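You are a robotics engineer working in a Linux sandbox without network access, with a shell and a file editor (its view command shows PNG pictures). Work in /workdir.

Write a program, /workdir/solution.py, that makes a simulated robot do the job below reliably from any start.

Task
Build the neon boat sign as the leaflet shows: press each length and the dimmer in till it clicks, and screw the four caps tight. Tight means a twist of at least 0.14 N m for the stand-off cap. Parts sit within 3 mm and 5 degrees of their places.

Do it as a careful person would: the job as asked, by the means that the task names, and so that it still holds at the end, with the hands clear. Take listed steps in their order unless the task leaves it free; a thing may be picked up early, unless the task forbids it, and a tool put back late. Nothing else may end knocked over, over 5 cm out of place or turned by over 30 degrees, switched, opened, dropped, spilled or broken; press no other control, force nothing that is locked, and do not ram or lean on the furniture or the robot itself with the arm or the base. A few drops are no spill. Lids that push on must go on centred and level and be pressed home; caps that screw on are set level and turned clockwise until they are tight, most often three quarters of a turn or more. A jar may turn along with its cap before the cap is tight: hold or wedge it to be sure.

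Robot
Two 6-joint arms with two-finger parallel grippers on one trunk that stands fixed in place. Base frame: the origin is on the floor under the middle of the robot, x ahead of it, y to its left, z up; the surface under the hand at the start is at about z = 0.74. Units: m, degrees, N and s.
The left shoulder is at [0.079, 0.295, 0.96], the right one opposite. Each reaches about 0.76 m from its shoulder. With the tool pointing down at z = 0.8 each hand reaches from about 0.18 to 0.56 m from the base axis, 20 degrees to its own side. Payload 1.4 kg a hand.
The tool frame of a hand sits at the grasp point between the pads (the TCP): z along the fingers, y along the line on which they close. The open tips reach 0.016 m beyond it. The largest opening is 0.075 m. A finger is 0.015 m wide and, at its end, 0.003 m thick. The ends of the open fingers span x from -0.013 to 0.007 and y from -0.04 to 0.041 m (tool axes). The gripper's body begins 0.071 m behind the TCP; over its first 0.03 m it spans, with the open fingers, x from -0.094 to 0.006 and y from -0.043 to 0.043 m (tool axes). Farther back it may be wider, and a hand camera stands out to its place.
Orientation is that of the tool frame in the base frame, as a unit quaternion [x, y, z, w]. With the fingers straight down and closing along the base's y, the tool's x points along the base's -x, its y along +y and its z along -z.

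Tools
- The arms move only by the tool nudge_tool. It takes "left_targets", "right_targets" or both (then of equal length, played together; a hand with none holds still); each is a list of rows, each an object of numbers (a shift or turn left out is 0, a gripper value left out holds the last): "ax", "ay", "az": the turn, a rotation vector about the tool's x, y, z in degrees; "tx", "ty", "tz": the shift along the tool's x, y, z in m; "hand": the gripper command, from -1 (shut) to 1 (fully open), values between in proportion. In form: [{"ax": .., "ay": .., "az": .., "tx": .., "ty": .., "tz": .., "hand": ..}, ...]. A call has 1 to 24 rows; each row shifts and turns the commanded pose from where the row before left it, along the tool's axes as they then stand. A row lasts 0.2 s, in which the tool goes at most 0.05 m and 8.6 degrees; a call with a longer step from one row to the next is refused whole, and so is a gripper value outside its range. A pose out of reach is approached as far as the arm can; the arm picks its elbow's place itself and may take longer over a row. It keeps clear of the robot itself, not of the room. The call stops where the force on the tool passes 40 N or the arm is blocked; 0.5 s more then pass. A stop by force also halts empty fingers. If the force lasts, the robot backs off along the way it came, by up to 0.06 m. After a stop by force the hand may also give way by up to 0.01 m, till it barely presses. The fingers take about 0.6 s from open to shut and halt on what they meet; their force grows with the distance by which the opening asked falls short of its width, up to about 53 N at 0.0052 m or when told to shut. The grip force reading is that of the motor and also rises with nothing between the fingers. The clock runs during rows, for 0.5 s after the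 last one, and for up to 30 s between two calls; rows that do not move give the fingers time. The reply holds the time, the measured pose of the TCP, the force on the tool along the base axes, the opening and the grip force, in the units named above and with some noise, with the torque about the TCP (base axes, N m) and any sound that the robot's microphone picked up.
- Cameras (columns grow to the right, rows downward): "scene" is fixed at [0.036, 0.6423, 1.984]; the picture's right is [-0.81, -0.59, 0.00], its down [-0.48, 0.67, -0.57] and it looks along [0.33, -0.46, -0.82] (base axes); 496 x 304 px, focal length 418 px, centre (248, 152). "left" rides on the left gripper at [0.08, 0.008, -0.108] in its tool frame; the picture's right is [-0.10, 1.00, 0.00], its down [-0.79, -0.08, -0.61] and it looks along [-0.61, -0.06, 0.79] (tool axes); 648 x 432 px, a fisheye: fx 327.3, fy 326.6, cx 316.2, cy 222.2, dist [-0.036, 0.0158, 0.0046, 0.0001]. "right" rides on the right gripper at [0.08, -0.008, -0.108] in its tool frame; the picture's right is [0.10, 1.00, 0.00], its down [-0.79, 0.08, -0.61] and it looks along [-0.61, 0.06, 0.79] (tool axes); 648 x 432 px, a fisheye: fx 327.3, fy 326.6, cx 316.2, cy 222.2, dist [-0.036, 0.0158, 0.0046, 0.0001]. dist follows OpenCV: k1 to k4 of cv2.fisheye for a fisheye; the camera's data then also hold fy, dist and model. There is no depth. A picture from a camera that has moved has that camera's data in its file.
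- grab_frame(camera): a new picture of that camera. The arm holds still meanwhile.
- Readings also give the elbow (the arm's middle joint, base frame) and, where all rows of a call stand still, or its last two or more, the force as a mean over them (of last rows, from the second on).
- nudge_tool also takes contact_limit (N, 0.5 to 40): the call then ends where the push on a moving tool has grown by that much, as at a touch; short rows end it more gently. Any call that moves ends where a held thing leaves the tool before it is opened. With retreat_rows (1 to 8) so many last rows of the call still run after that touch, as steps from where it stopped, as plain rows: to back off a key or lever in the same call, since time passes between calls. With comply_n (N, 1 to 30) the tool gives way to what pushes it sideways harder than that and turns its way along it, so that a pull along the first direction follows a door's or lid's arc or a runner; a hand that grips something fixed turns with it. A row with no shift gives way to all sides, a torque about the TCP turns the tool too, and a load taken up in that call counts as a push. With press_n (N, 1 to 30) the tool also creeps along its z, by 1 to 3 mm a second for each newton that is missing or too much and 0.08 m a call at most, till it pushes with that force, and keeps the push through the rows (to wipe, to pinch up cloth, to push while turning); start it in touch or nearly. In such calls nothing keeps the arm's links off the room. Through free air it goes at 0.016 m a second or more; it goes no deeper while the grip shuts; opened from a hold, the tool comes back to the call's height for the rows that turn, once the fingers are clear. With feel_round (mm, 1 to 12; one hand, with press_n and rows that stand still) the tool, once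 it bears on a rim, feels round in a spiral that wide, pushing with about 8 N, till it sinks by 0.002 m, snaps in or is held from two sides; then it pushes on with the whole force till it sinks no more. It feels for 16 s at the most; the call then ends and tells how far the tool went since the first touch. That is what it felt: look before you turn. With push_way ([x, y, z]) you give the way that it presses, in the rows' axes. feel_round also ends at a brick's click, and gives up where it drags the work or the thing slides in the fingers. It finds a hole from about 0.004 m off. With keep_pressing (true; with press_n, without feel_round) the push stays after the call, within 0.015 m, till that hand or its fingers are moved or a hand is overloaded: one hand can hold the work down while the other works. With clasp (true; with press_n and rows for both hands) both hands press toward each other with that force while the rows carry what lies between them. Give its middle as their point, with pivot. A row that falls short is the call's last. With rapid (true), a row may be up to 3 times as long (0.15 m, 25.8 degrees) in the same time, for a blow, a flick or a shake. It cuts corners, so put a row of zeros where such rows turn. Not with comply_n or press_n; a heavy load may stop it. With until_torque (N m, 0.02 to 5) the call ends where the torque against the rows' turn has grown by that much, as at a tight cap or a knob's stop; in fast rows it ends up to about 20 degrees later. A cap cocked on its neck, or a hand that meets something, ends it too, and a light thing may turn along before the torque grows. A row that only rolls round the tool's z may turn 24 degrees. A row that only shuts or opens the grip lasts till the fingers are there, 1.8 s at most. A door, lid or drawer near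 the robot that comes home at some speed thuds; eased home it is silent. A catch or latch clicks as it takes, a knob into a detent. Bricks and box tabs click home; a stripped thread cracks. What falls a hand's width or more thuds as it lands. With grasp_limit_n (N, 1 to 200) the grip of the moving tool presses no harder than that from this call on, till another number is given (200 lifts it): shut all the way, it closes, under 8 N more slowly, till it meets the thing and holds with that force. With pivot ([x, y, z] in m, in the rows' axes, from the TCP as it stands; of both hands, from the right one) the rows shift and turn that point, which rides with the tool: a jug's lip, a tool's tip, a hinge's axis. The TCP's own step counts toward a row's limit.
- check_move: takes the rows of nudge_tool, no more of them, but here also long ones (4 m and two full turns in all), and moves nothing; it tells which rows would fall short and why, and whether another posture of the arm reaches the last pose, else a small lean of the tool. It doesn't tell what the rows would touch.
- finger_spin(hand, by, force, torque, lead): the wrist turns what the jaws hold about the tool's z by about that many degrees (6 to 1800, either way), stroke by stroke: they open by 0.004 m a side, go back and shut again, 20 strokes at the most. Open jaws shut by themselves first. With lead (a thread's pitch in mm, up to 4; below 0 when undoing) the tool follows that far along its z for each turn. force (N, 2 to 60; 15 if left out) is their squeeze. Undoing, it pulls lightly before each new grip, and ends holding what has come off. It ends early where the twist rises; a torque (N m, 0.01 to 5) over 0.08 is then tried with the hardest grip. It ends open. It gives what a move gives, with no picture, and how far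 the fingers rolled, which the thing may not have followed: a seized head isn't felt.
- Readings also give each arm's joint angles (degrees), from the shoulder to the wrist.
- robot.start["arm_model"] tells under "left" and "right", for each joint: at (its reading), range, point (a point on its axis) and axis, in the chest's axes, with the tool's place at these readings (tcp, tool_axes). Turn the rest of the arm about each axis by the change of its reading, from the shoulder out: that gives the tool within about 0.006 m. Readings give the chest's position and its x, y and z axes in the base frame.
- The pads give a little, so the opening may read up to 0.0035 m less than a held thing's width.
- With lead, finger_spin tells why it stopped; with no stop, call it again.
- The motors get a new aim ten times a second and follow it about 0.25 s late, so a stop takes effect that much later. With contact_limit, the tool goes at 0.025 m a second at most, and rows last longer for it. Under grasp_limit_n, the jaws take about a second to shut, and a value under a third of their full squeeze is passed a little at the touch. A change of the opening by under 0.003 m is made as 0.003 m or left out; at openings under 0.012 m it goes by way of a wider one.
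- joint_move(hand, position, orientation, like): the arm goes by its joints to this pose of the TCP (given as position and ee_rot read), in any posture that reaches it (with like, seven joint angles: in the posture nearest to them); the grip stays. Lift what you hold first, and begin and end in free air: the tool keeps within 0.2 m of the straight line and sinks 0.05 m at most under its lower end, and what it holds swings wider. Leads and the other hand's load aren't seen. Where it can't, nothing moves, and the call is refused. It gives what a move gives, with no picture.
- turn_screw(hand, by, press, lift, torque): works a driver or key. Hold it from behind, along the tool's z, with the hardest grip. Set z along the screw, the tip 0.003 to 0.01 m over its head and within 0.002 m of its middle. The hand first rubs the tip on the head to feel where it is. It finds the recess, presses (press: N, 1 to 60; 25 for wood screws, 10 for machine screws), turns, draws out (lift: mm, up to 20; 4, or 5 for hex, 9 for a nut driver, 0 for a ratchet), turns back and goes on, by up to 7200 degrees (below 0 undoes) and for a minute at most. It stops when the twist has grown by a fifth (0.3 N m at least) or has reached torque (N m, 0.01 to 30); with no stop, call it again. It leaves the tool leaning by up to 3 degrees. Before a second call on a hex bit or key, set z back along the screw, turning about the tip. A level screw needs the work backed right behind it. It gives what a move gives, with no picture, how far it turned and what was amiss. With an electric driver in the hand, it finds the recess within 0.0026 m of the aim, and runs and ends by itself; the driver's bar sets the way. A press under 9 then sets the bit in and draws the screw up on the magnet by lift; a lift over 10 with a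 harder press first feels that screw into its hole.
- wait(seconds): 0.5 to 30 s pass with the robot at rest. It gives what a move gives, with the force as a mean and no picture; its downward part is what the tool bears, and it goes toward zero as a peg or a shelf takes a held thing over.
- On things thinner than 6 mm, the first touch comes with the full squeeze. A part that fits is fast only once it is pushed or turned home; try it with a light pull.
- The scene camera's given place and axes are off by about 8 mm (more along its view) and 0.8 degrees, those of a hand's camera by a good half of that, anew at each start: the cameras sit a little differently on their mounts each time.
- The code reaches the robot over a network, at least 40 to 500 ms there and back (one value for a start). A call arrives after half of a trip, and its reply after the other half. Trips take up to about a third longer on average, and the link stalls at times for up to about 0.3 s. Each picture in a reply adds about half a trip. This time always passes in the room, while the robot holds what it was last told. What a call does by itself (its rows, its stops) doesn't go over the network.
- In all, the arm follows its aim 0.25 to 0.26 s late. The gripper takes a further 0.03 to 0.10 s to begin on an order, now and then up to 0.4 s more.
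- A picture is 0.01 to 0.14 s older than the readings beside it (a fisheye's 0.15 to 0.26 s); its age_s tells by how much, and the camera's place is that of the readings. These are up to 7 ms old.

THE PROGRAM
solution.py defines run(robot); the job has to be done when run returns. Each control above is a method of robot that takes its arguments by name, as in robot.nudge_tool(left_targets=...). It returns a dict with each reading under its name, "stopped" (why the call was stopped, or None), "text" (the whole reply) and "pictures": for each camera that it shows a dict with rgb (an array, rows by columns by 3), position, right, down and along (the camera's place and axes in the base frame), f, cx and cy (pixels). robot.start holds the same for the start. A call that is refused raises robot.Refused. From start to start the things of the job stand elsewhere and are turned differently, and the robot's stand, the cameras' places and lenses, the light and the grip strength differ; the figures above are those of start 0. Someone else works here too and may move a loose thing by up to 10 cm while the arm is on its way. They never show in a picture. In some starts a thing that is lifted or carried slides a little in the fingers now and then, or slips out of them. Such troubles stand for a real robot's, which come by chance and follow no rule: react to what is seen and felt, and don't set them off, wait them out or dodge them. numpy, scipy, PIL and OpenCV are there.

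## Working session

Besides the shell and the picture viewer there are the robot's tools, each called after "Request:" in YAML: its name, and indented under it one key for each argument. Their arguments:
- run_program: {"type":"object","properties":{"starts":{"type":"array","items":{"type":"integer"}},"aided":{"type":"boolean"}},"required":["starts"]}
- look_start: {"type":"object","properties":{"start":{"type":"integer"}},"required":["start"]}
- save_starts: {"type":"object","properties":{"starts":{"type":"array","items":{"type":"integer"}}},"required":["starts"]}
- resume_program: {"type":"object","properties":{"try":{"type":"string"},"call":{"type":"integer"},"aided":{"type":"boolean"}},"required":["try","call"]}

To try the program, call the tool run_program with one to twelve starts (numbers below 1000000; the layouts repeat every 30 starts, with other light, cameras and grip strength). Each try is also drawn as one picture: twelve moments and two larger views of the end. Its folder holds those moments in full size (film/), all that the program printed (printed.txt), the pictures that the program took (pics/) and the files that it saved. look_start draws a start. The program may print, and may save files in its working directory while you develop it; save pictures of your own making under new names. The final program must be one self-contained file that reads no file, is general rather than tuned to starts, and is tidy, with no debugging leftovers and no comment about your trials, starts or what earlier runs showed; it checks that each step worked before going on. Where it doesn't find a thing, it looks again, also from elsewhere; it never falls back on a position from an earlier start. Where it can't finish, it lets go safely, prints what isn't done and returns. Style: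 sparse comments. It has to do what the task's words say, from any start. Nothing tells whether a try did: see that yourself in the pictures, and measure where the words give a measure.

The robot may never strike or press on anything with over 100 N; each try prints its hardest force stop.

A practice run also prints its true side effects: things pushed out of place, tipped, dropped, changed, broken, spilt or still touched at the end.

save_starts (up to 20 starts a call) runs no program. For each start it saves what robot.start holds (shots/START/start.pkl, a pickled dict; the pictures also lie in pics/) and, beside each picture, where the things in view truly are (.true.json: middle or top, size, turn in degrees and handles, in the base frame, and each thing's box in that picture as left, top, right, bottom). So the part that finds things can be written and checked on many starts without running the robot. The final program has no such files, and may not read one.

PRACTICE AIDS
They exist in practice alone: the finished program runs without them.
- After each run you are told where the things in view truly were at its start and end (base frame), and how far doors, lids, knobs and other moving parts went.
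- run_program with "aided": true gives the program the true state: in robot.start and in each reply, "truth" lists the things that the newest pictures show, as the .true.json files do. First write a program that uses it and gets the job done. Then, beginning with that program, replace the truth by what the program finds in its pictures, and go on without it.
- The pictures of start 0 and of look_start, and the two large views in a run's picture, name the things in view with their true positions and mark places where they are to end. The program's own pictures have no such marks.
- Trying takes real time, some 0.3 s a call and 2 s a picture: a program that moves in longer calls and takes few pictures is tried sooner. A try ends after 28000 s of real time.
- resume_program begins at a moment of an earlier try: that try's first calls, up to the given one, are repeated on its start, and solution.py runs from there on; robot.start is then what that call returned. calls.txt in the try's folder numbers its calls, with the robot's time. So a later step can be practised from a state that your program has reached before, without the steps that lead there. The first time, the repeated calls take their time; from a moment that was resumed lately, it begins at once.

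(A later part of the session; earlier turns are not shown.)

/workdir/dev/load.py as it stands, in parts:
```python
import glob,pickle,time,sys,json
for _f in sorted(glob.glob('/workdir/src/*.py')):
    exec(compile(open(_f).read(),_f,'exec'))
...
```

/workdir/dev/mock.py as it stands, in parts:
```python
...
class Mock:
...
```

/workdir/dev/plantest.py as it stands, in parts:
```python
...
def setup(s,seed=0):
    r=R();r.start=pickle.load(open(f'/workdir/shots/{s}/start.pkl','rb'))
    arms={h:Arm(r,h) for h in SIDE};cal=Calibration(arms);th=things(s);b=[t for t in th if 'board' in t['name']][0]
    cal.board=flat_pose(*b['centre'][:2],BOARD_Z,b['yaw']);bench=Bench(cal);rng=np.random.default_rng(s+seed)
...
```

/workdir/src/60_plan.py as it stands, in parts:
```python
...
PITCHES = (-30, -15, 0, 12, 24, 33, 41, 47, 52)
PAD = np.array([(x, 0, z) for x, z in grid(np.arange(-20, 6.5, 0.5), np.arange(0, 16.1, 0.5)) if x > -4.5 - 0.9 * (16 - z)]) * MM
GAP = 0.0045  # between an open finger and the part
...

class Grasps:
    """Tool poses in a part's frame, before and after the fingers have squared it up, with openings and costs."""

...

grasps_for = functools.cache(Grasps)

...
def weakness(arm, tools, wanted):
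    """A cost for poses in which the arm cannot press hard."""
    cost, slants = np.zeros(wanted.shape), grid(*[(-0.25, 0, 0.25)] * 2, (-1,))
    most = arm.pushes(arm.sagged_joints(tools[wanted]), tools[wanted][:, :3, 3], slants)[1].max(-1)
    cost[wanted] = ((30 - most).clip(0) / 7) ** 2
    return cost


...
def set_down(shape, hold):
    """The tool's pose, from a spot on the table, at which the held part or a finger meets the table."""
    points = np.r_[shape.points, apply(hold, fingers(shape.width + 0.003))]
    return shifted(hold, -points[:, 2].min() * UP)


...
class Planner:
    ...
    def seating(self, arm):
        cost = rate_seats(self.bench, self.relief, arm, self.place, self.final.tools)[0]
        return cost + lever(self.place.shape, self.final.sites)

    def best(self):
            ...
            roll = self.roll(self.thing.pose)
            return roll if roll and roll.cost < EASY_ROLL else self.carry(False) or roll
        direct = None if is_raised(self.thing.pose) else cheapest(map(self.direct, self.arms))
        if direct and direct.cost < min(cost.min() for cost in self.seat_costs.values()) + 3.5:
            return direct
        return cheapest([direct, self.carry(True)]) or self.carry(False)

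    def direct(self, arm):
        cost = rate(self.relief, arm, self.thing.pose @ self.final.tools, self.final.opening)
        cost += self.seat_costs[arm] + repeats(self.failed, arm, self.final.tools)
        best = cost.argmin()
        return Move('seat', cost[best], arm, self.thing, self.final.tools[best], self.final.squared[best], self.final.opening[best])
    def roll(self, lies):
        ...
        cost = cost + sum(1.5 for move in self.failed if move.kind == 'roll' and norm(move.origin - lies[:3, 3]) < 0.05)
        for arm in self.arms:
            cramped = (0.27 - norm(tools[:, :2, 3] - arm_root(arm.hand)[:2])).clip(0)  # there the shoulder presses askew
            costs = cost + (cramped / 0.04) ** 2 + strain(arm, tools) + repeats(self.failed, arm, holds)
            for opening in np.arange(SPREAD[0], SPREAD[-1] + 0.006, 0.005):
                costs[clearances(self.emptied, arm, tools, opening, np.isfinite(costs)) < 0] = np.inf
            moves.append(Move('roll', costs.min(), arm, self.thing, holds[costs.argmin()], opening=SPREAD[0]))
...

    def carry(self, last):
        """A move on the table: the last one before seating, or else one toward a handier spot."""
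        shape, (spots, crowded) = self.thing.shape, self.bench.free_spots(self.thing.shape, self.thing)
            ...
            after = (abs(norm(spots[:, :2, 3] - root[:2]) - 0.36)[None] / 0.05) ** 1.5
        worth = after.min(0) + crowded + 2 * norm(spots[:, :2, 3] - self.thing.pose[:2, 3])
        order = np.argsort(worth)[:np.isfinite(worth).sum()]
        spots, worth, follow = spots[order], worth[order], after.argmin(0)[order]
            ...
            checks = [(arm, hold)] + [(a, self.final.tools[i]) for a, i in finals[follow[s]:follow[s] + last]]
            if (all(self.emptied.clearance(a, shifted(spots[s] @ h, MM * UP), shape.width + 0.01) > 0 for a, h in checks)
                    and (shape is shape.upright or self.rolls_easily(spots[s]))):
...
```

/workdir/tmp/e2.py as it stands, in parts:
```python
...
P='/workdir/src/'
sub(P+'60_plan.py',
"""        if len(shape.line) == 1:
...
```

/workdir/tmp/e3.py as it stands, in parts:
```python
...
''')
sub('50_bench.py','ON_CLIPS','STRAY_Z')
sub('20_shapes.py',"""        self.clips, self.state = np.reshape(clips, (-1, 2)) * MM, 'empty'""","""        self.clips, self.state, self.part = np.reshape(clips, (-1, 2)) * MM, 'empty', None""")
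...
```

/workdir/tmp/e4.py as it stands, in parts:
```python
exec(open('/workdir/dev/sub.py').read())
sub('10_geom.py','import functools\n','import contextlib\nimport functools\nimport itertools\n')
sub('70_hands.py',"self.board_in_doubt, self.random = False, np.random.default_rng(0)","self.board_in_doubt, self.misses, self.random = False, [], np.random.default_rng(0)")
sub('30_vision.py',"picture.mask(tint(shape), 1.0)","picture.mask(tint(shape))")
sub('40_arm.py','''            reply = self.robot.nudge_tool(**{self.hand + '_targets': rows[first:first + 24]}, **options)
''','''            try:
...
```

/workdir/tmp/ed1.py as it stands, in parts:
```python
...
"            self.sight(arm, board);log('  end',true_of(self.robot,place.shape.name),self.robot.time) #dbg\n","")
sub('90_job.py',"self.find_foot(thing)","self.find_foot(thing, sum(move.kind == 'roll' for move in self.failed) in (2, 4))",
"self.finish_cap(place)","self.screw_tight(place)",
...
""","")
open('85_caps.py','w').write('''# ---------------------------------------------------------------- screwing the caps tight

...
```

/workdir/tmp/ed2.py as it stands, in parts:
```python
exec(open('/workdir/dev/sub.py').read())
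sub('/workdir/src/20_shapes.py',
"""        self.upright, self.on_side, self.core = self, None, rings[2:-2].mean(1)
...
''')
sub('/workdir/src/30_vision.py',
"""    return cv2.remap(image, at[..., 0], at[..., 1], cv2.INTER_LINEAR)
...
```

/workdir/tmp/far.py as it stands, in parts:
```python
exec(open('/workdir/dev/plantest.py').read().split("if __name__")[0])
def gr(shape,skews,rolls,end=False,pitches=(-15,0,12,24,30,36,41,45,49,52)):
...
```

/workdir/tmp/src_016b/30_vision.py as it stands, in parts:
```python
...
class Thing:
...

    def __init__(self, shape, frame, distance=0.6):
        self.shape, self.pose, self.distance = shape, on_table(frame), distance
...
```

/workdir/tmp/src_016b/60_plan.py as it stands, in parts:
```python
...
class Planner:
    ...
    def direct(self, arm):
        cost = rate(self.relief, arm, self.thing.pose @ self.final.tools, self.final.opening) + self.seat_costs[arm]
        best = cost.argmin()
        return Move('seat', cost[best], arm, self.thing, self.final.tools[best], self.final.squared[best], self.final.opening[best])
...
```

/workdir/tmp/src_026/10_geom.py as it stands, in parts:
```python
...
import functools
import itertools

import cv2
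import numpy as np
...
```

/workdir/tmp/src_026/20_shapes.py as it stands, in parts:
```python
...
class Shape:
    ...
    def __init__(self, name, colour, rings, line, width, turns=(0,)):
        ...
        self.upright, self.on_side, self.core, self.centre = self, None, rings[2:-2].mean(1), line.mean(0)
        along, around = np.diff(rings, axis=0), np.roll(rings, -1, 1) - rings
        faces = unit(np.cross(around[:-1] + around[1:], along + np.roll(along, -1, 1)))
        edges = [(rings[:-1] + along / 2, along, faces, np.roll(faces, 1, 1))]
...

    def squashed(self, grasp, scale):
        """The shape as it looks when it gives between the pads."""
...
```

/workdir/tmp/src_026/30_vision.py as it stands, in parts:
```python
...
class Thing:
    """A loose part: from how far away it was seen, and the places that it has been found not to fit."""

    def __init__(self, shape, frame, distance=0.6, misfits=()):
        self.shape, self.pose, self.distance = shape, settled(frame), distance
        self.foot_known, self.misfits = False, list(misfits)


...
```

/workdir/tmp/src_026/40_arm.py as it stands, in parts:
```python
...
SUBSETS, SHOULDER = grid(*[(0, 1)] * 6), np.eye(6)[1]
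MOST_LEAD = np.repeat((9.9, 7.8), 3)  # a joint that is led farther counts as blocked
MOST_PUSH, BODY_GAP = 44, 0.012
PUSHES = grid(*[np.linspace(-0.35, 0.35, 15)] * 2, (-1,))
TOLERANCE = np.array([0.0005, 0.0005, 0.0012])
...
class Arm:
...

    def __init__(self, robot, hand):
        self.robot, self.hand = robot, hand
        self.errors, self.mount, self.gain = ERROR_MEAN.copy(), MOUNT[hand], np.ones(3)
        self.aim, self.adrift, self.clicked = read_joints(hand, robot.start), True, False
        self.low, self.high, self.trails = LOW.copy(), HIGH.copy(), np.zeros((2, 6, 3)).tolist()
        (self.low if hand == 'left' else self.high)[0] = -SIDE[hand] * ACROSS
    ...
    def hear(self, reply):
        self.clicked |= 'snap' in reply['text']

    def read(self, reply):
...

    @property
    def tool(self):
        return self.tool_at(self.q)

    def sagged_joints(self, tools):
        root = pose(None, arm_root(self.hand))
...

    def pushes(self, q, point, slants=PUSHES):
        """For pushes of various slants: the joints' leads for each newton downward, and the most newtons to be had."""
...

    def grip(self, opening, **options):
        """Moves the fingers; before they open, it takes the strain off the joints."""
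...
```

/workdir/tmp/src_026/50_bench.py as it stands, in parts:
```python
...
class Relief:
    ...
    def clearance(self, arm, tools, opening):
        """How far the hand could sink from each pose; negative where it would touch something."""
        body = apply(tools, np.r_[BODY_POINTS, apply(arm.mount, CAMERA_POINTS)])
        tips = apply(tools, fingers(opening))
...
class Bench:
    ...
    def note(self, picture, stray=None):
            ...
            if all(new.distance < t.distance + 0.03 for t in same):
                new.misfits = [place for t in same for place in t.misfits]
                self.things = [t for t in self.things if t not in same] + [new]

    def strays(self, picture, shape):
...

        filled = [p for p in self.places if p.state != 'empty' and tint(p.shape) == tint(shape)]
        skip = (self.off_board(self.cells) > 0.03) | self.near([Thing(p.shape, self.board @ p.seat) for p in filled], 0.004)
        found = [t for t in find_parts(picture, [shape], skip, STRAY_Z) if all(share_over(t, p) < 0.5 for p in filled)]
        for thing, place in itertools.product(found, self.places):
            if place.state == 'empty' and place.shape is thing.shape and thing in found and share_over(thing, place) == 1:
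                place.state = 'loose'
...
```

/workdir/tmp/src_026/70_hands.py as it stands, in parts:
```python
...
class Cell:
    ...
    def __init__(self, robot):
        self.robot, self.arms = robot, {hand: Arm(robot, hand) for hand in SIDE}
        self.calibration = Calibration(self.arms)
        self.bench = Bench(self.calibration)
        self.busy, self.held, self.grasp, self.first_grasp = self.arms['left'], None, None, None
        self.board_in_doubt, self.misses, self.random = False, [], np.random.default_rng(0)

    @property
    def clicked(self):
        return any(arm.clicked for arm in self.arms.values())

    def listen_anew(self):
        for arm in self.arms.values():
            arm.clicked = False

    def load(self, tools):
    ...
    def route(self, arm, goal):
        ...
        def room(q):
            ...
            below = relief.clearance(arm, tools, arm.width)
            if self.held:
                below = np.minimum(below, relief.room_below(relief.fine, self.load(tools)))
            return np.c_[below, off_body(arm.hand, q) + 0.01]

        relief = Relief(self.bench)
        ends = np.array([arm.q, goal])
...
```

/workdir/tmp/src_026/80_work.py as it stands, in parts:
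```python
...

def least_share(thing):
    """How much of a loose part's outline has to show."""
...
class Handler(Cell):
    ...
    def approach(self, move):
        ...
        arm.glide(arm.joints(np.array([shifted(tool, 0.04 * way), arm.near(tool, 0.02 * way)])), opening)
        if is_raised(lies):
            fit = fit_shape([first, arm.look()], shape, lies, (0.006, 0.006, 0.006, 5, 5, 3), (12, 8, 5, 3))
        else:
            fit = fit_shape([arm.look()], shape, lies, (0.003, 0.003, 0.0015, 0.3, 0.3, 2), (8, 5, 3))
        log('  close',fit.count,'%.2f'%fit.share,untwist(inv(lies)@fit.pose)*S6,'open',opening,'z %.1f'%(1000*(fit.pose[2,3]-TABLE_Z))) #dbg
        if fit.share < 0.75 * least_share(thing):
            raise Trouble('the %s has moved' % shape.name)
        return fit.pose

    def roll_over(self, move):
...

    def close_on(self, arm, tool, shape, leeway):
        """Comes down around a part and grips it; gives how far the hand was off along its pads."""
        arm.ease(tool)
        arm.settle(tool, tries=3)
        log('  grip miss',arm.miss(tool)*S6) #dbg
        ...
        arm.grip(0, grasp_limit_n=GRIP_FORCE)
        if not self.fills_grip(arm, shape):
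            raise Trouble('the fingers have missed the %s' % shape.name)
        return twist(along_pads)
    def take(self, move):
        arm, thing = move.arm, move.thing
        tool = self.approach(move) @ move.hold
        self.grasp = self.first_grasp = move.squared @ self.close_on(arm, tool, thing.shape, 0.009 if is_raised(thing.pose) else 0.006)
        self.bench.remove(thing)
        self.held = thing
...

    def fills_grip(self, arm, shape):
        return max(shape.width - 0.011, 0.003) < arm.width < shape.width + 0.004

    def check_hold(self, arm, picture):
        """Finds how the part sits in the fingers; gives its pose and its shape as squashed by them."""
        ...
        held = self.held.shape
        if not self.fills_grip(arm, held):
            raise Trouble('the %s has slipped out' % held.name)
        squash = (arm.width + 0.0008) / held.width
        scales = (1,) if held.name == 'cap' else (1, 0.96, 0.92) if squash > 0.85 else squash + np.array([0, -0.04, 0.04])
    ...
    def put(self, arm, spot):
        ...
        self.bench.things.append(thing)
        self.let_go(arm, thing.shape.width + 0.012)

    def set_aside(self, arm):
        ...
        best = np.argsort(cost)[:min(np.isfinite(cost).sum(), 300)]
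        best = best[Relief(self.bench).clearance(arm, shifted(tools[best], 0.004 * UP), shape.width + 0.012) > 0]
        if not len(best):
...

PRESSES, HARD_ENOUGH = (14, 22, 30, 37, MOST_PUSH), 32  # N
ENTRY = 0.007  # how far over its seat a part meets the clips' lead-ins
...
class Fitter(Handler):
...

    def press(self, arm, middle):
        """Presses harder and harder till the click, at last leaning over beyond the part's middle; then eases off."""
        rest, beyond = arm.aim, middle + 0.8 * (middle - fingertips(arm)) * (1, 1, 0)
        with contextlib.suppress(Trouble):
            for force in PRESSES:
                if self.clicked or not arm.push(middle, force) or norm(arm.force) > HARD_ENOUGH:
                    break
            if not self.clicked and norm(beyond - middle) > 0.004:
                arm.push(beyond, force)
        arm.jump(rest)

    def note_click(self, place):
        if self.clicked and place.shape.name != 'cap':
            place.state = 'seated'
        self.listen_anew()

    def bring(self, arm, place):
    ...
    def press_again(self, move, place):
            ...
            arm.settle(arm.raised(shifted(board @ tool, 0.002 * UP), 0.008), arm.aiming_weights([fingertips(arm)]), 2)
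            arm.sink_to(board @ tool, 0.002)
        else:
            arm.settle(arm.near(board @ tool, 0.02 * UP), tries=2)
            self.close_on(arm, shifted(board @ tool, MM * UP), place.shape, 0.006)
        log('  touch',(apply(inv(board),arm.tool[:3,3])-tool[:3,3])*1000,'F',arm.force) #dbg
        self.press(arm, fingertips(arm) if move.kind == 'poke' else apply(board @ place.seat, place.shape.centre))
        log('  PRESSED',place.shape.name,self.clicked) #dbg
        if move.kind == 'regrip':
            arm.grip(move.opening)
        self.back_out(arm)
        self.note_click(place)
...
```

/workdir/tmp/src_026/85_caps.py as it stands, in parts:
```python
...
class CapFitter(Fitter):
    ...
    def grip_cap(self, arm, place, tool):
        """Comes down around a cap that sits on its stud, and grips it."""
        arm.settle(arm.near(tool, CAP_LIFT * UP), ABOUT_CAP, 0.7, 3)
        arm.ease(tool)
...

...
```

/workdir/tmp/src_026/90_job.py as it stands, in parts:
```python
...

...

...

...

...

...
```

```bash
cd /workdir; cat > tmp/e1.py <<'E'
import sys;sys.path.insert(0,'/workdir/dev')
from sub import sub
S='/workdir/src/'
sub(S+'20_shapes.py',
"""        along, around = np.diff(rings, axis=0), np.roll(rings, -1, 1) - rings
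""","""        self.length = 0 if line[:, 1].any() else np.ptp(line[:, 0])  # of a straight part
        along, around = np.diff(rings, axis=0), np.roll(rings, -1, 1) - rings
""",
"""    def squashed(self, grasp, scale):""",
"""    def span(self, hold):
        \"\"\"How far apart it holds the pads.\"\"\"
        return self.length if self.length and abs(hold[0, 1]) > 0.9 else self.width

    def squashed(self, grasp, scale):""")
sub(S+'50_bench.py',
"""        body = apply(tools, np.r_[BODY_POINTS""",
"""        if tools.ndim > 2 and len(tools) > 400:
            return np.concatenate([self.clearance(arm, some, opening) for some in np.array_split(tools, len(tools) // 200)])
        body = apply(tools, np.r_[BODY_POINTS""",
"""                new.misfits = [place for t in same for place in t.misfits]
""","""                new.misfits, new.carries = [place for t in same for place in t.misfits], sum(t.carries for t in same)
""",
"""        filled = [p for p in self.places if p.state != 'empty' and tint(p.shape) == tint(shape)]
        skip = (self.off_board(self.cells) > 0.03) | self.near([Thing(p.shape, self.board @ p.seat) for p in filled], 0.004)
        found = [t for t in find_parts(picture, [shape], skip, STRAY_Z) if all(share_over(t, p) < 0.5 for p in filled)]
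""","""        filled = [p for p in self.places if p.state != 'empty' and tint(p.shape) == tint(shape)]
        picture.clear = covered(picture, [(self.board @ p.seat, p.shape) for p in filled])
        found = find_parts(picture, [shape], self.off_board(self.cells) > 0.03, STRAY_Z)
        found = [t for t in found if self.off_board(t.pose[:3, 3]) < 0.005 and all(share_over(t, p) < 0.5 for p in filled)]
""")
sub(S+'30_vision.py',
"""from how far away it was seen, and the places that it has been found not to fit.""",
"""from how far away it was seen, the places that it does not fit, and how often it has been moved.""",
"""        self.foot_known, self.misfits = False, list(misfits)
""","""        self.foot_known, self.misfits, self.carries = False, [], 0
""",
"distance=0.6, misfits=()):","distance=0.6):")
s=open(S+'60_plan.py').read()
a,b=s.index('class Grasps:'),s.index('grasps_for =')
s=s[:a]+'''def grip_sites(shape, askew):
    """Where a part can be gripped: points, the headings of the pads there, the spans between them, and the room to an end."""
    if len(shape.line) == 1:
        return np.zeros((15, 3)), np.arange(0, 180, 12), np.full(15, shape.width), np.ones(15)
    line = resample(shape.line, 0.002)
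    picks = np.unique(np.linspace(2, len(line) - 3, min(len(line) - 4, 15 if askew else 25)).round().astype(int))
    headings = np.degrees(np.arctan2(*tangents(line)[picks, 1::-1].T))
    sites = line[picks], headings, np.full(len(picks), shape.width), 0.002 * np.minimum(picks, len(line) - 1 - picks)
    if askew and 0 < shape.length < 0.055:
        return [np.r_[side, [end]] for side, end in zip(sites, (shape.centre, 90, shape.length, 1))]
    return sites


def lowest_pad(pitch):
    """How far ahead of the tool's origin the lower part of a pad lies, and how far below it the pad ends."""
    pad = PAD @ (turn(1, -pitch) @ DOWN).T
    return pad[pad[:, 2] < pad[:, 2].min() + 0.0065, 0].mean(), -pad[:, 2].min()


class Grasps:
    """Tool poses in a part's frame, before and after the fingers have squared it up, with openings and costs."""

    def __init__(self, shape, askew=False):
        rolls, skews = (ROLLS, SKEWS if len(shape.line) > 1 else (0,)) if askew else ((0,), (0,))
        pitches = PITCHES + ((28, 37, 44, 50) if askew and shape.radius < 0.04 else ())
        tips = (0.0025, 0.0058) if shape.radius < 0.04 else (0.0025,)
        sites = grip_sites(shape, askew)
        site, about, pitch, roll, skew, tip = grid(range(len(sites[0])), (0, 180), pitches, rolls, skews, tips).T
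        sites, headings, span, room = (a[site.astype(int)] for a in sites)
        by_ends = span > shape.width
        roll, skew = roll * np.sqrt(0.012 / span), np.where(by_ends, 0.3 * skew, skew)
        slant, sine, cosine = np.sin(np.radians(abs(roll))), np.sin(np.radians(abs(skew))), np.cos(np.radians(skew))
        across = (span + np.where(pitch > 30, 0.018, 0.011) * sine) / cosine
        opening = np.round(across + 2 * GAP, 3)
        tip = np.maximum(tip, 0.0012 + (GAP + 0.0027) * slant)
        bite = shape.height - tip - across * slant  # of the upper finger
        ahead, below = np.array([*map(lowest_pad, pitches)])[(pitch[:, None] == pitches).argmax(1)].T
        rise = (tip + across / 2 * slant - 0.007) / np.cos(np.radians(roll)) + below
        centre = pose(turn(2, headings), sites + 0.007 * UP)
        hand = pose(turn(2, about)) @ pose(turn(1, -pitch) @ DOWN, np.c_[-ahead, 0 * rise, rise])
        cost = (((pitch - 5) / 38) ** 2 + 2 * (pitch > 50) + (tip > 0.0055) + (skew / 14) ** 2 + (roll / 9) ** 2 + 3 * (bite < 0.0045)
                + (norm(sites - shape.centre) / 0.06) ** 2 + np.where(by_ends, 1.5 + (skew / 7) ** 2, grip_flaws(shape, sites)))
        sound = (bite > (0.0028 if shape.name == 'cap' else 0.004)) & (room > across / 2 * sine + 0.003) & (opening < WIDE_OPEN)
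        self.tools, self.squared = (centre @ pose(turn(2, skew) @ turn(0, roll)) @ hand)[sound], (centre @ hand)[sound]
        self.sites, self.opening, self.cost = sites[sound], opening[sound], cost[sound]


def grip_flaws(shape, sites):
    """Costs for gripping in a tight bend or at the very end."""
    if len(shape.line) == 1:
        return 0
    line, (sites, back) = resample(shape.line, 0.002), np.unique(sites, axis=0, return_inverse=True)
    near = norm(sites[:, None] - line) < 0.008
    along = tangents(line)
    bend = np.array([angle_between(along[n][0], along[n][-1]) for n in near])
    return ((bend / 40) ** 2 + 0.25 * (8 - near.sum(1)).clip(0) ** 1.5)[back.ravel()]


'''+s[b:]
open(S+'60_plan.py','w').write(s)
sub(S+'60_plan.py',
"""PAD = np.array(""","""ROLLS, SKEWS = (0, -7, 7, -13, 13, -20, 20), (0, -16, 16, -30, 30, -37, 37, -44, 44)  # for parts that lie awkwardly
PAD = np.array(""",
"fingers(shape.width + 0.003))]","fingers(shape.span(hold) + 0.003))]",
"""        return cost + lever(self.place.shape, self.final.sites)
""","""        return cost + lever(self.place.shape, self.final.sites) + repeats(self.failed, arm, self.final.tools)
""",
"""        cost = rate(self.relief, arm, self.thing.pose @ self.final.tools, self.final.opening)
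        cost += self.seat_costs[arm] + repeats(self.failed, arm, self.final.tools)
""","""        cost = rate(self.relief, arm, self.thing.pose @ self.final.tools, self.final.opening) + self.seat_costs[arm]
""",
"""            return roll if roll and roll.cost < EASY_ROLL else self.carry(False) or roll
""","""            return roll if roll and roll.cost < EASY_ROLL + 2 * self.thing.carries else self.carry(False) or roll
""",
"""self.seat_costs.values()) + 3.5:
            return direct
""","""self.seat_costs.values()) + 3.5 * (1 + self.thing.carries):
            return direct
""",
"""        worth = after.min(0) + crowded + 2 * norm(spots[:, :2, 3] - self.thing.pose[:2, 3])
""","""        chance = self.thing.carries * np.random.default_rng(self.thing.carries).random(len(spots))
        worth = after.min(0) + crowded + 2 * norm(spots[:, :2, 3] - self.thing.pose[:2, 3]) + chance
""",
"""        for arm in self.arms:
            picks = rate(self.relief, arm, self.thing.pose @ grasps.tools, grasps.opening)
            picks += grasps.cost + repeats(self.failed, arm, grasps.tools)
            for index in diverse(picks, grasps, 4):
""","""        for arm, picks in zip(self.arms, self.picks):
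            for index in diverse(picks, grasps, 4):
""",
"""    def carry(self, last):
""","""    @functools.cached_property
    def picks(self):
        grasps = grasps_for(self.thing.shape, True)
        return [rate(self.relief, arm, self.thing.pose @ grasps.tools, grasps.opening) + grasps.cost
                + repeats(self.failed, arm, grasps.tools) for arm in self.arms]

    def carry(self, last):
""",
"MM * UP), shape.width + 0.01) > 0","MM * UP), shape.span(h) + 0.01) > 0")
E
python3 tmp/e1.py; python3 dev/build.py dev/harness.py dev/x12.py; cat dev/load.py; grep -n "Thing(" src/*.py | cut -c1-170
cat > tmp/g1.py <<'E'
exec(open('/workdir/dev/load.py').read())
import time
for p in make_places():
    for sh in filter(None,(p.shape,p.shape.on_side)):
        t=time.time();print(sh.name,sh.length,len(grasps_for(sh).tools),len(grasps_for(sh,True).tools),len(np.unique(grasps_for(sh,True).opening)),'%.2f'%(time.time()-t))
E
python3 tmp/g1.py
```

```text
2381 lines
import glob,pickle,time,sys,json
for _f in sorted(glob.glob('/workdir/src/*.py')):
    exec(compile(open(_f).read(),_f,'exec'))
np.set_printoptions(precision=3,suppress=True,linewidth=200)
def draw(picture,frame,shape,im,col=(255,0,255),sc=1):
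    pts,_,_=outline_in(picture,frame,shape)
    for u in picture.pixels(frame,pts): cv2.circle(im,tuple(int(round(c*16)) for c in (u+.5)*sc-.5),12,col,-1,cv2.LINE_AA,4)
src/30_vision.py:421:            return Thing(shape, fit.pose, norm(fit.pose[:3, 3] - picture.camera[:3, 3]))
src/80_work.py:109:        thing = Thing(thing.shape.upright, thing.pose @ pose(None, (0, 0.0135, 0)))
wave 0 450 12346 9 0.04
wave 0 450 12346 9 0.00
hull 0 450 12706 9 0.04
deck line 0.10400000000000001 450 11986 9 0.04
deck line 0.10400000000000001 450 7990 9 0.04
mast 0.14 450 12546 9 0.04
mast 0.14 450 8326 9 0.04
pennant 0.036000000000000004 540 25420 15 0.22
pennant 0.036000000000000004 540 13332 14 0.12
jib 0 450 12546 9 0.04
mainsail 0 450 12706 9 0.04
horizon 0.112 450 12346 9 0.04
horizon 0.112 450 8110 9 0.04
sun 0 450 12346 9 0.04
long gleam 0.07200000000000001 900 27908 9 0.11
long gleam 0.07200000000000001 900 14968 9 0.13
short gleam 0.04 612 25996 15 0.18
short gleam 0.04 612 13916 15 0.12
gull 0 900 26244 9 0.10
gull 0 900 26244 9 0.00
dimmer 0.05 792 21272 14 0.12
cap 0.0 540 3900 1 0.01
cap 0.0 540 3900 1 0.00
cap 0.0 540 3900 1 0.00
cap 0.0 540 3900 1 0.00
```

```bash
cd /workdir; cat > tmp/e2.py <<'E'
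import sys;sys.path.insert(0,'/workdir/dev')
from sub import sub
S='/workdir/src/'
sub(S+'10_geom.py',"import itertools\n","import itertools\nimport re\n")
s=open(S+'40_arm.py').read()
a,b=s.index('    def pushes('),s.index('    def grip(')
s=s[:a]+'''    def pushes(self, q, point, force, slants=PUSHES):
        """The joints' leads for pushes of various slants, and costs for slant, for a strained wrist and for force not to be had."""
        leads, q = force * slants @ jacobian(self.hand, q, point)[..., :3, :] / STIFFNESS, q[..., None, :]
        free = np.minimum(np.where(leads > 0, self.high - q, q - self.low) + 4, MOST_LEAD)
        share = (free / abs(leads).clip(1e-9)).min(-1).clip(0, 1)
        room, left = off_body(self.hand, q), off_body(self.hand, q + leads * share[..., None])
        share *= np.where(left < np.minimum(room, BODY_GAP), (room - BODY_GAP).clip(0) / (room - left).clip(1e-9), 1)
        leads *= share[..., None]
        return leads, ((1 - share) * force / 3) ** 2 + (norm(slants[:, :2]) / 0.15) ** 2 + (abs(leads[..., 3:]).max(-1) / 12) ** 2

    def push(self, point, force):
        """Bears down on what the hand touches, and eases off to a light push."""
        leads, cost = self.pushes(self.q, point, force)
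        lead = leads[cost.argmin()]
        ramp = np.linspace(self.aim, self.q + lead, int(abs(lead).sum() / 7) + 3)[1:]
        q0=self.q #dbg
        self.send([*ramp, *[ramp[-1]] * 3, self.q + lead * LIGHT_PUSH / force])
        log('    push %.0f cost %.1f slant'%(force,cost.min()),PUSHES[cost.argmin(),:2],'F',self.force,'lead',lead,'moved',(self.tool-self.tool_at(q0))[:3,3]*1000,'w %.1f'%(self.width*1000),[s for s,_ in self.sounds]) #dbg

'''+s[b:]
open(S+'40_arm.py','w').write(s)
sub(S+'40_arm.py',
"""MOST_LEAD = np.repeat((9.9, 7.8), 3)  # a joint that is led farther counts as blocked
MOST_PUSH, BODY_GAP = 44, 0.012
""","""MOST_LEAD = np.repeat((18, 25), 3)  # how far a joint's aim may be ahead of it in a push, degrees
LIGHT_PUSH, BODY_GAP = 7, 0.012
""",
"""    def __init__(self, robot, hand):
        self.robot, self.hand = robot, hand
""","""    def __init__(self, robot, hand, sounds):
        self.robot, self.hand, self.sounds = robot, hand, sounds
""",
"""        self.aim, self.adrift, self.clicked = read_joints(hand, robot.start), True, False
""","""        self.aim, self.adrift = read_joints(hand, robot.start), True
""",
"""        self.clicked |= 'snap' in reply['text']
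""","""        self.sounds.extend((sound, self.tool[:3, 3]) for sound in re.findall(r'\\b(snap|pop)\\b', reply['text']))
""")
sub(S+'60_plan.py',
"""    most = arm.pushes(arm.sagged_joints(tools[wanted]), tools[wanted][:, :3, 3], slants)[1].max(-1)
    cost[wanted] = ((30 - most).clip(0) / 7) ** 2
""","""    cost[wanted] = 0.2 * arm.pushes(arm.sagged_joints(tools[wanted]), tools[wanted][:, :3, 3], 30, slants)[1].min(-1)
""",
"grid(*[(-0.25, 0, 0.25)] * 2, (-1,))","grid(*[(-0.15, 0, 0.15)] * 2, (-1,))")
sub(S+'70_hands.py',
"""        self.robot, self.arms = robot, {hand: Arm(robot, hand) for hand in SIDE}
""","""        self.robot, self.sounds = robot, []
        self.arms = {hand: Arm(robot, hand, self.sounds) for hand in SIDE}
""",
"""        self.board_in_doubt, self.misses, self.random = False, [], np.random.default_rng(0)
""","""        self.board_in_doubt, self.misses, self.dropped, self.random = False, [], set(), np.random.default_rng(0)
""",
"""        return any(arm.clicked for arm in self.arms.values())

    def listen_anew(self):
        for arm in self.arms.values():
            arm.clicked = False
""","""        return bool(self.sounds) and self.sounds[-1][0] == 'snap'

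    def listen_anew(self):
        \"\"\"Forgets what has been heard. A pop before any click means that a part near the hand has come out of its clips.\"\"\"
        seated = [place for place in self.bench.places if place.state == 'seated' and place.shape.name != 'cap']
        if seated and self.sounds and self.sounds[0][0] == 'pop':
            min(seated, key=lambda p: norm(apply(self.bench.board @ p.seat, p.shape.line) - self.sounds[0][1]).min()).state = 'loose'
        self.sounds.clear()
""")
sub(S+'80_work.py',
"""        if is_raised(lies):
            fit = fit_shape([first, arm.look()], shape, lies, (0.006, 0.006, 0.006, 5, 5, 3), (12, 8, 5, 3))
        else:
            fit = fit_shape([arm.look()], shape, lies, (0.003, 0.003, 0.0015, 0.3, 0.3, 2), (8, 5, 3))
        log('  close',fit.count,'%.2f'%fit.share,untwist(inv(lies)@fit.pose)*S6,'open',opening,'z %.1f'%(1000*(fit.pose[2,3]-TABLE_Z))) #dbg
        if fit.share < 0.75 * least_share(thing):
            raise Trouble('the %s has moved' % shape.name)
        return fit.pose
""","""        for reaches in ((8, 5, 3), WIDE):
            if is_raised(lies):
                fit = fit_shape([first, arm.look()], shape, lies, (0.006, 0.006, 0.006, 5, 5, 3), (12, *reaches))
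            else:
                fit = fit_shape([arm.look()], shape, lies, (0.003, 0.003, 0.0015, 0.3, 0.3, 2), reaches)
            log('  close',fit.count,'%.2f'%fit.share,untwist(inv(lies)@fit.pose)*S6,'open',opening,'z %.1f'%(1000*(fit.pose[2,3]-TABLE_Z))) #dbg
            if fit.share > 0.75 * least_share(thing) and norm(fit.pose[:3, 3] - lies[:3, 3]) < 0.015:
                return fit.pose
        raise Trouble('the %s has moved' % shape.name)
""",
"""    def close_on(self, arm, tool, shape, leeway):
        \"\"\"Comes down around a part and grips it; gives how far the hand was off along its pads.\"\"\"
        arm.ease(tool)
""","""    def close_on(self, arm, shape, lies, hold, leeway):
        \"\"\"Comes down around a part and grips it; gives how far the hand was off along its pads.\"\"\"
        tool = lies @ hold
        arm.ease(tool)
""",
"""        if not self.fills_grip(arm, shape):
            raise Trouble('the fingers have missed""","""        if not fills_grip(arm, shape.span(hold)):
            raise Trouble('the fingers have missed""",
"""        tool = self.approach(move) @ move.hold
        self.grasp = self.first_grasp = move.squared @ self.close_on(arm, tool, thing.shape, 0.009 if is_raised(thing.pose) else 0.006)
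""","""        off = self.close_on(arm, thing.shape, self.approach(move), move.hold, 0.009 if is_raised(thing.pose) else 0.006)
        self.grasp = self.first_grasp = move.squared @ off
""",
"""    def fills_grip(self, arm, shape):
        return max(shape.width - 0.011, 0.003) < arm.width < shape.width + 0.004

""","""    @property
    def span(self):
        return self.held.shape.span(self.grasp)

""",
"""def least_share(thing):""","""def fills_grip(arm, span):
    return max(span - 0.011, 0.003) < arm.width < span + 0.004


def least_share(thing):""",
"""        if not self.fills_grip(arm, held):""","""        if not fills_grip(arm, self.span):""",
"(arm.width + 0.0008) / held.width","(arm.width + 0.0008) / self.span",
"self.let_go(arm, thing.shape.width + 0.012)","self.let_go(arm, self.span + 0.012)",
"0.004 * UP), shape.width + 0.012) > 0]","0.004 * UP), self.span + 0.012) > 0]",
"PRESSES, HARD_ENOUGH = (14, 22, 30, 37, MOST_PUSH), 32  # N","PRESSES, POKES = (23, 32, 38), (23, 32, 38, 42)  # N",
"""    def press(self, arm, middle):
        \"\"\"Presses harder and harder till the click, at last leaning over beyond the part's middle; then eases off.\"\"\"
        rest, beyond = arm.aim, middle + 0.8 * (middle - fingertips(arm)) * (1, 1, 0)
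        with contextlib.suppress(Trouble):
            for force in PRESSES:
                if self.clicked or not arm.push(middle, force) or norm(arm.force) > HARD_ENOUGH:
                    break
            if not self.clicked and norm(beyond - middle) > 0.004:
                arm.push(beyond, force)
        arm.jump(rest)

    def note_click(self, place):
        if self.clicked and place.shape.name != 'cap':
            place.state = 'seated'
        self.listen_anew()
""","""    def press(self, arm, middle, forces=PRESSES):
        \"\"\"Presses harder and harder till the click, at last leaning over beyond the part's middle.\"\"\"
        beyond = middle + 0.8 * (middle - fingertips(arm)) * (1, 1, 0)
        with contextlib.suppress(Trouble):
            for force in forces:
                if not self.clicked:
                    arm.push(middle, force)
            if not self.clicked and norm(beyond - middle) > 0.004:
                arm.push(beyond, force)

    def note_click(self, place):
        clicked = self.clicked
        self.listen_anew()
        if clicked and place.shape.name != 'cap':
            place.state = 'seated'
""",
"""            self.close_on(arm, shifted(board @ tool, MM * UP), place.shape, 0.006)
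        log('  touch',(apply(inv(board),arm.tool[:3,3])-tool[:3,3])*1000,'F',arm.force) #dbg
        self.press(arm, fingertips(arm) if move.kind == 'poke' else apply(board @ place.seat, place.shape.centre))
        log('  PRESSED',place.shape.name,self.clicked) #dbg
        if move.kind == 'regrip':
            arm.grip(move.opening)
""","""            self.close_on(arm, place.shape, shifted(board @ place.seat, MM * UP), move.hold, 0.006)
            self.press(arm, apply(board @ place.seat, place.shape.centre))
            arm.grip(move.opening)
        log('  PRESSED',place.shape.name,self.clicked) #dbg
""",
"""            arm.sink_to(board @ tool, 0.002)
""","""            arm.sink_to(board @ tool, 0.002)
            log('  touch',(apply(inv(board),arm.tool[:3,3])-tool[:3,3])*1000,'F',arm.force) #dbg
            self.press(arm, fingertips(arm), POKES)
""")
sub(S+'85_caps.py',
"""        arm.settle(arm.near(tool, CAP_LIFT * UP), ABOUT_CAP, 0.7, 3)
        arm.ease(tool)
        miss=arm.miss(tool) #dbg
        arm.settle(tool, ABOUT_CAP, 1, 2)
        log('  cap miss',miss[:3]*1000,arm.miss(tool)[:3]*1000) #dbg
        if norm(arm.miss(tool)[:3]) > 0.007:
            raise Trouble('the fingers do not get round the cap')
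""","""        for _ in range(3):
            arm.settle(arm.near(tool, CAP_LIFT * UP), ABOUT_CAP, 0.7, 3)
            above=arm.miss(arm.near(tool, CAP_LIFT * UP)) #dbg
            arm.ease(tool)
            miss=arm.miss(tool) #dbg
            if arm.miss(tool)[2] > -0.008:
                arm.settle(tool, ABOUT_CAP, 1, 2)
            log('  cap miss',above[:3]*1000,miss[:3]*1000,arm.miss(tool)[:3]*1000) #dbg
            if norm(arm.miss(tool)[:3]) < 0.007:
                break
        else:
            raise Trouble('the fingers do not get round the cap')
""",
"""            place.state, self.last_seen = 'empty', tool[:3, 3]
""","""            place.state, self.last_seen = 'empty', tool[:3, 3]
            self.dropped.add(place.shape)
""")
sub(S+'90_job.py',
"""        last, fallen = self.last_seen[:2], self.last_seen[2] > BOARD_Z
""","""        last, shape = self.last_seen[:2], places[0].shape
""",
"""        for spot, heading in looks:
            picture""","""        for number, (spot, heading) in enumerate(looks):
            if number > 2 and len({thing for thing, _ in self.choices(places)}) >= len(places):
                break
            picture""",
"places[0].shape if fallen or heading == 50 else None)","shape if shape in self.dropped else None)",
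"within reach' % places[0].shape.name)","within reach' % shape.name)",
"""        self.take(move)
        if move.kind == 'carry':
""","""        self.take(move)
        if move.kind == 'carry':
            move.thing.carries += 1
""",
"""        if self.held and not self.fills_grip(arm, self.held.shape):
            self.last_seen, self.held = (arm.tool @ inv(self.grasp))[:3, 3], None
""","""        if self.held and not fills_grip(arm, self.span):
            self.give_up_hold(arm)
""",
"""    def clear_hand(self, arm):
""","""    def give_up_hold(self, arm):
        self.dropped.add(self.held.shape.upright)
        self.last_seen, self.held = (arm.tool @ inv(self.grasp))[:3, 3], None

    def clear_hand(self, arm):
""",
"""        with contextlib.suppress(*MISHAPS):
            self.let_go(self.busy, self.busy.width + 0.012)
""","""        if self.held:
            self.give_up_hold(self.busy)
        with contextlib.suppress(*MISHAPS):
            self.let_go(self.busy, self.busy.width + 0.012)
""",
"""            if place.state == 'seated' and shown > 15 and coloured < 0.15 * shown:
                place.state = 'empty'
""","""            if place.state != 'empty' and shown > 15 and coloured < 0.15 * shown:
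                place.state = 'empty'
                self.dropped.add(place.shape)
""",
"""            self.inspect()
""","""            self.inspect()
            self.listen_anew()
""")
sub('/workdir/dev/plantest.py',"Arm(r,h)","Arm(r,h,[])")
E
python3 tmp/e2.py; python3 dev/build.py dev/harness.py dev/x12.py; grep -n "^WIDE\b\|WIDE =" src/*.py; (OMP_NUM_THREADS=1 PRESS=1 python3 dev/plantest.py 0 1 2 3 4 5 6 7 8 9 10 11 12 13 14 > tmp/pt1.txt &  OMP_NUM_THREADS=1 PRESS=1 python3 dev/plantest.py 15 16 17 18 19 20 21 22 23 24 25 26 27 28 29 > tmp/pt2.txt; wait); cat tmp/pt1.txt tmp/pt2.txt | sed 's/([^)]*)//g'; cat tmp/pt1.txt tmp/pt2.txt | grep -o "^[0-9]* \|[a-z]*:[^ ]*\(([PR][lr][0-9][0-9]\|([PR][lr][7-9]/\|(-)\)[^ ]*" | tr '\n' ' '
```

```text
2412 lines
src/30_vision.py:312:WIDE = (16, 10, 6, 4, 3)
0 29 16s wave:r0 wave:rM>r1 hull:r0 deck:lR>l1 mast:l1 penn:lM>lR>r5/10 jib:l0 main:lM>r1 hori:rR>r1 sun:rM>r1 long:lR>l2 shor:lR>l2 gull:r4s gull:r5s dimm:l2 cap:r0:142 cap:r3:67 cap:r0:142 cap:rM>l1:97
1 30 16s wave:r1 wave:r0 hull:lM15>l1 deck:lR>l1 mast:rR>r0 penn:lM>lR>lM>r1 jib:r0 main:r1 hori:rR>r0 sun:rM>r1 long:lR>l1 shor:lR>l2 gull:r3s gull:rM>r3s dimm:r3 cap:r1:75 cap:r2:142 cap:r1:135 cap:r0:15
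2 26 16s wave:r1 wave:r1 hull:lM>l0 deck:lR>lM>l0 mast:l0 penn:lR>l3 jib:l0 main:r1 hori:rR>r0 sun:r2 long:lR>l1 shor:lR>l2 gull:r3s gull:r3s dimm:l1 cap:r0:142 cap:r0:142 cap:r0:142 cap:r1:90
3 30 21s wave:rM>r1 wave:r1 hull:lM>l0 deck:lR>l0 mast:r0 penn:lR>lM>r2 jib:lM>l1 main:r0 hori:rR>r1 sun:r1 long:lR>lM>r1 shor:lR>lM>r2 gull:r3s gull:r3s dimm:l2 cap:r0:142 cap:r0:142 cap:r0:112 cap:r1:142
4 27 15s wave:r0 wave:r0 hull:l1 deck:lR>l1 mast:l1 penn:lR>l8/16 jib:l2 main:lM>r1 hori:rR>r1 sun:rM>r1 long:lR>l2 shor:lR>l2 gull:r4s gull:r2 dimm:l2 cap:r0:142 cap:r0:105 cap:r1:142 cap:rM>l1:82
5 30 17s wave:r0 wave:rM>r1 hull:lM>l0 deck:lR>l0 mast:l1 penn:lR>l4/5 jib:lM>r1 main:l0 hori:rR>r1 sun:rM>r3 long:lM>lR>l1 shor:lR>l2 gull:r3s gull:rM>r4s dimm:l3 cap:r2:22 cap:r1:82 cap:r1:90 cap:r2:82
6 27 17s wave:r1 wave:r1 hull:l1 deck:rR>r0 mast:lR>l0 penn:lR>l4 jib:lM>l0 main:l1 hori:rR>r0 sun:r5s long:lR>l1 shor:lR>l2 gull:r3s gull:r3s dimm:l1 cap:r0:142 cap:r2:82 cap:r0:135 cap:rM>l1:142
7 29 18s wave:r0 wave:r1 hull:l0 deck:lR>r0 mast:lR>l1 penn:lR>l8/16 jib:l1 main:lM>r1 hori:rR>r1 sun:r1 long:lM>lR>r0 shor:lR>l2 gull:rM>r4s gull:r4s dimm:l2 cap:r0:142 cap:r0:90 cap:r0:142 cap:rM>l1:90
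8 30 20s wave:r3 wave:r1 hull:lM>l0 deck:lM>lR>l0 mast:rM16>rR>r0 penn:lR>lM>l2 jib:l1 main:r1 hori:rR>r1 sun:r1 long:lR>l1 shor:lR>r2 gull:r3s gull:rM>r4s dimm:l1 cap:r0:142 cap:r0:142 cap:r0:142 cap:r2:15
9 29 18s wave:rM>r0 wave:r1 hull:lM>l1 deck:rM>rR>r0 mast:lR>l0 penn:rM10>rR>r2 jib:l0 main:l1 hori:rR>r1 sun:r1 long:lR>l0 shor:lR>l2 gull:r3s gull:r6s dimm:l2 cap:r1:120 cap:r1:142 cap:r1:90 cap:r1:60
10 28 17s wave:r1 wave:rM9>r1 hull:r0 deck:lR>l1 mast:r0 penn:lR>lM>r5/5 jib:l1 main:lM>r0 hori:rR>r1 sun:r1 long:lM>lR>r1 shor:lR>r4 gull:r6s gull:r4s dimm:l2 cap:r0:142 cap:r1:135 cap:r1:142 cap:r1:67
11 29 14s wave:l0 wave:r1 hull:l1 deck:lR>l3 mast:lR>l1 penn:lR>l11/23 jib:lM>l1 main:lM>r1 hori:rR>r0 sun:r1 long:rR>r0 shor:lR>l2 gull:r5s gull:rM>r4s dimm:l2 cap:r1:142 cap:r1:82 cap:r1:67 cap:rM>l1:52
12 28 17s wave:r1 wave:r1 hull:l1 deck:lR>l0 mast:l0 penn:lR>l6s/10 jib:l1 main:l1 hori:rM>rR>r0 sun:r1 long:lR>l1 shor:lM>lR>l1 gull:rM>r4s gull:r3s dimm:l2 cap:r1:142 cap:r0:90 cap:r1:52 cap:rM>l0:105
13 28 17s wave:r1 wave:r1 hull:l1 deck:l0 mast:l1 penn:lR>lM>r5/10 jib:lM>l1 main:lM>r1 hori:r1 sun:r1 long:lM>lR>r0 shor:rR>r2 gull:rM>r4s gull:r3s dimm:l2 cap:r0:142 cap:r1:127 cap:r1:142 cap:rM>l1:97
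14 28 21s wave:rM14>r0 wave:r1 hull:lM>l0 deck:lR>l0 mast:r1 penn:lR>l4 jib:l3 main:lM>r0 hori:rR>r1 sun:r1 long:lM>rR>r1 shor:lR>r2 gull:r7s gull:r3s dimm:l1 cap:r0:142 cap:r0:142 cap:r1:105 cap:r1:82
15 26 17s wave:r0 wave:rM>r1 hull:l2 deck:l0 mast:r0 penn:lR>l3 jib:l2 main:r1 hori:rR>r1 sun:rM17>r1 long:lR>l2 shor:lR>l3 gull:r4s gull:r3 dimm:lM>l1 cap:r0:142 cap:r0:142 cap:r0:142 cap:r0:105
16 31 19s wave:r1 wave:r1 hull:r0 deck:l1 mast:lR>lM>r0 penn:lR>r7/16 jib:lM>r1 main:lM>r0 hori:rR>r1 sun:rM>r1 long:lM>lR>r1 shor:lR>lM>r2 gull:r5s gull:rM>r4s dimm:l2 cap:r0:142 cap:NONE cap:r0:142 cap:r1:75
17 28 15s wave:r1 wave:r1 hull:l1 deck:NONE mast:l1 penn:lR>l8/16 jib:lM>l1 main:lM>r1 hori:rM>rR>r1 sun:r3 long:lR>l2 shor:lR>l2 gull:rM>r4s gull:r3s dimm:l2 cap:r0:142 cap:r1:105 cap:r0:135 cap:rM>l1:90
18 27 18s wave:rM>r1 wave:r1 hull:l4 deck:lR>l1 mast:lR>l1 penn:lR>l2 jib:lM>l1 main:l1 hori:rR>r1 sun:r1 long:lR>l2 shor:lR>l2 gull:r4s gull:r3s dimm:l2 cap:r0:142 cap:r1:142 cap:r1:127 cap:r2:7
19 29 21s wave:r1 wave:r0 hull:l1 deck:lR>l1 mast:r1 penn:lR>lM>r4/10 jib:l1 main:r1 hori:rM19>rR>r1 sun:r1 long:lR>lM>r1 shor:lR>lM>r2 gull:r4s gull:rM>r4s dimm:l1 cap:r0:142 cap:r0:120 cap:r1:142 cap:r1:90
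20 31 18s wave:r1 wave:r1 hull:lM>r1 deck:lR>lM>r1 mast:rR>r0 penn:lR>l2 jib:lM>r1 main:lM>r2 hori:rR>r0 sun:rM11>l1 long:lR>r1 shor:lR>l4/5 gull:r3s gull:r4s dimm:lM>r1 cap:r1:75 cap:r0:120 cap:r0:142 cap:r3:7
21 27 18s wave:r2 wave:r1 hull:lM>l0 deck:lR>l3 mast:l0 penn:lR>l2 jib:l0 main:l1 hori:rR>r0 sun:r1 long:lR>l0 shor:lR>l1 gull:rM10>l3s gull:r3s dimm:l2 cap:r0:142 cap:r0:142 cap:r2:52 cap:rM>l0:142
22 30 19s wave:r1 wave:r2 hull:r1 deck:r1 mast:lR>lM>r0 penn:lM13>lR>r6/10 jib:lM>l2 main:r2 hori:rM>lR>r1 sun:r1 long:lR>lM>r1 shor:lR>lM>r2 gull:r5s gull:r3s dimm:l2 cap:r0:142 cap:r1:75 cap:r0:142 cap:r2:52
23 28 19s wave:rM12>r0 wave:r1 hull:l1 deck:l1 mast:lR>l0 penn:lM>lR>l2 jib:l2 main:l1 hori:rR>r0 sun:r1 long:lR>l0 shor:lR>l1 gull:r3s gull:rM>r3s dimm:lM>l1 cap:r1:105 cap:r0:142 cap:r1:97 cap:r2:45
24 29 19s wave:rM>r0 wave:r1 hull:l0 deck:lR>l1 mast:lR>l1 penn:lR>l4 jib:lM>l1 main:r1 hori:rR>r1 sun:r1 long:lR>l1 shor:lR>lM>r2 gull:rM>r3s gull:r4s dimm:l1 cap:r1:67 cap:r0:142 cap:r0:112 cap:r2:22
25 27 17s wave:l0 wave:r1 hull:l1 deck:l0 mast:l0 penn:lR>l3 jib:lM>l1 main:lM>l1 hori:rR>r0 sun:r1 long:lR>l1 shor:lR>l2 gull:rM>r3s gull:r4s dimm:l2 cap:r0:142 cap:r2:82 cap:r0:135 cap:rM>l1:142
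26 31 18s wave:l0 wave:r1 hull:l0 deck:lR>l1 mast:lR>l2 penn:rR>r6/16 jib:lM>l1 main:lM>r1 hori:rM>lR>r1 sun:r1 long:lM17>lR>r0 shor:lR>l3 gull:rM>r4s gull:r3s dimm:lM>l2 cap:r1:142 cap:r1:135 cap:r0:142 cap:r4:0
27 28 17s wave:rM>r0 wave:r1 hull:lM>l0 deck:lR>l0 mast:r1 penn:lR>lM>r2 jib:l0 main:r2 hori:rR>r0 sun:r1 long:lR>l2 shor:lR>l2 gull:r3s gull:rM>r4s dimm:l1 cap:r0:142 cap:r0:142 cap:r0:142 cap:r1:67
28 30 20s wave:r1 wave:r6 hull:lM>l1 deck:lR>l1 mast:lM28>lR>l1 penn:lR>l2 jib:lM>l1 main:l1 hori:rR>r2 sun:rM>r1 long:lR>l0 shor:lR>l2 gull:r4s gull:rM>r3s dimm:l8 cap:r1:52 cap:r1:45 cap:r2:82 cap:r2:37
29 29 18s wave:r1 wave:r1 hull:l1 deck:lR>l0 mast:lM>lR>l0 penn:lR>l7/16 jib:lM>l0 main:lM>l2 hori:rR>r1 sun:r1 long:lR>l1 shor:lR>l2 gull:r4s gull:r3s dimm:l1 cap:r0:142 cap:r0:120 cap:r0:120 cap:rM>l1:112
0  1  2  3  4  5  6  7  8  9  10  11  dimm:l2(Rl4/33)(Rl8/33) 12  13  14  15  16  17  18  19  20  21  22  23  24  25  26  27  28  29  
```

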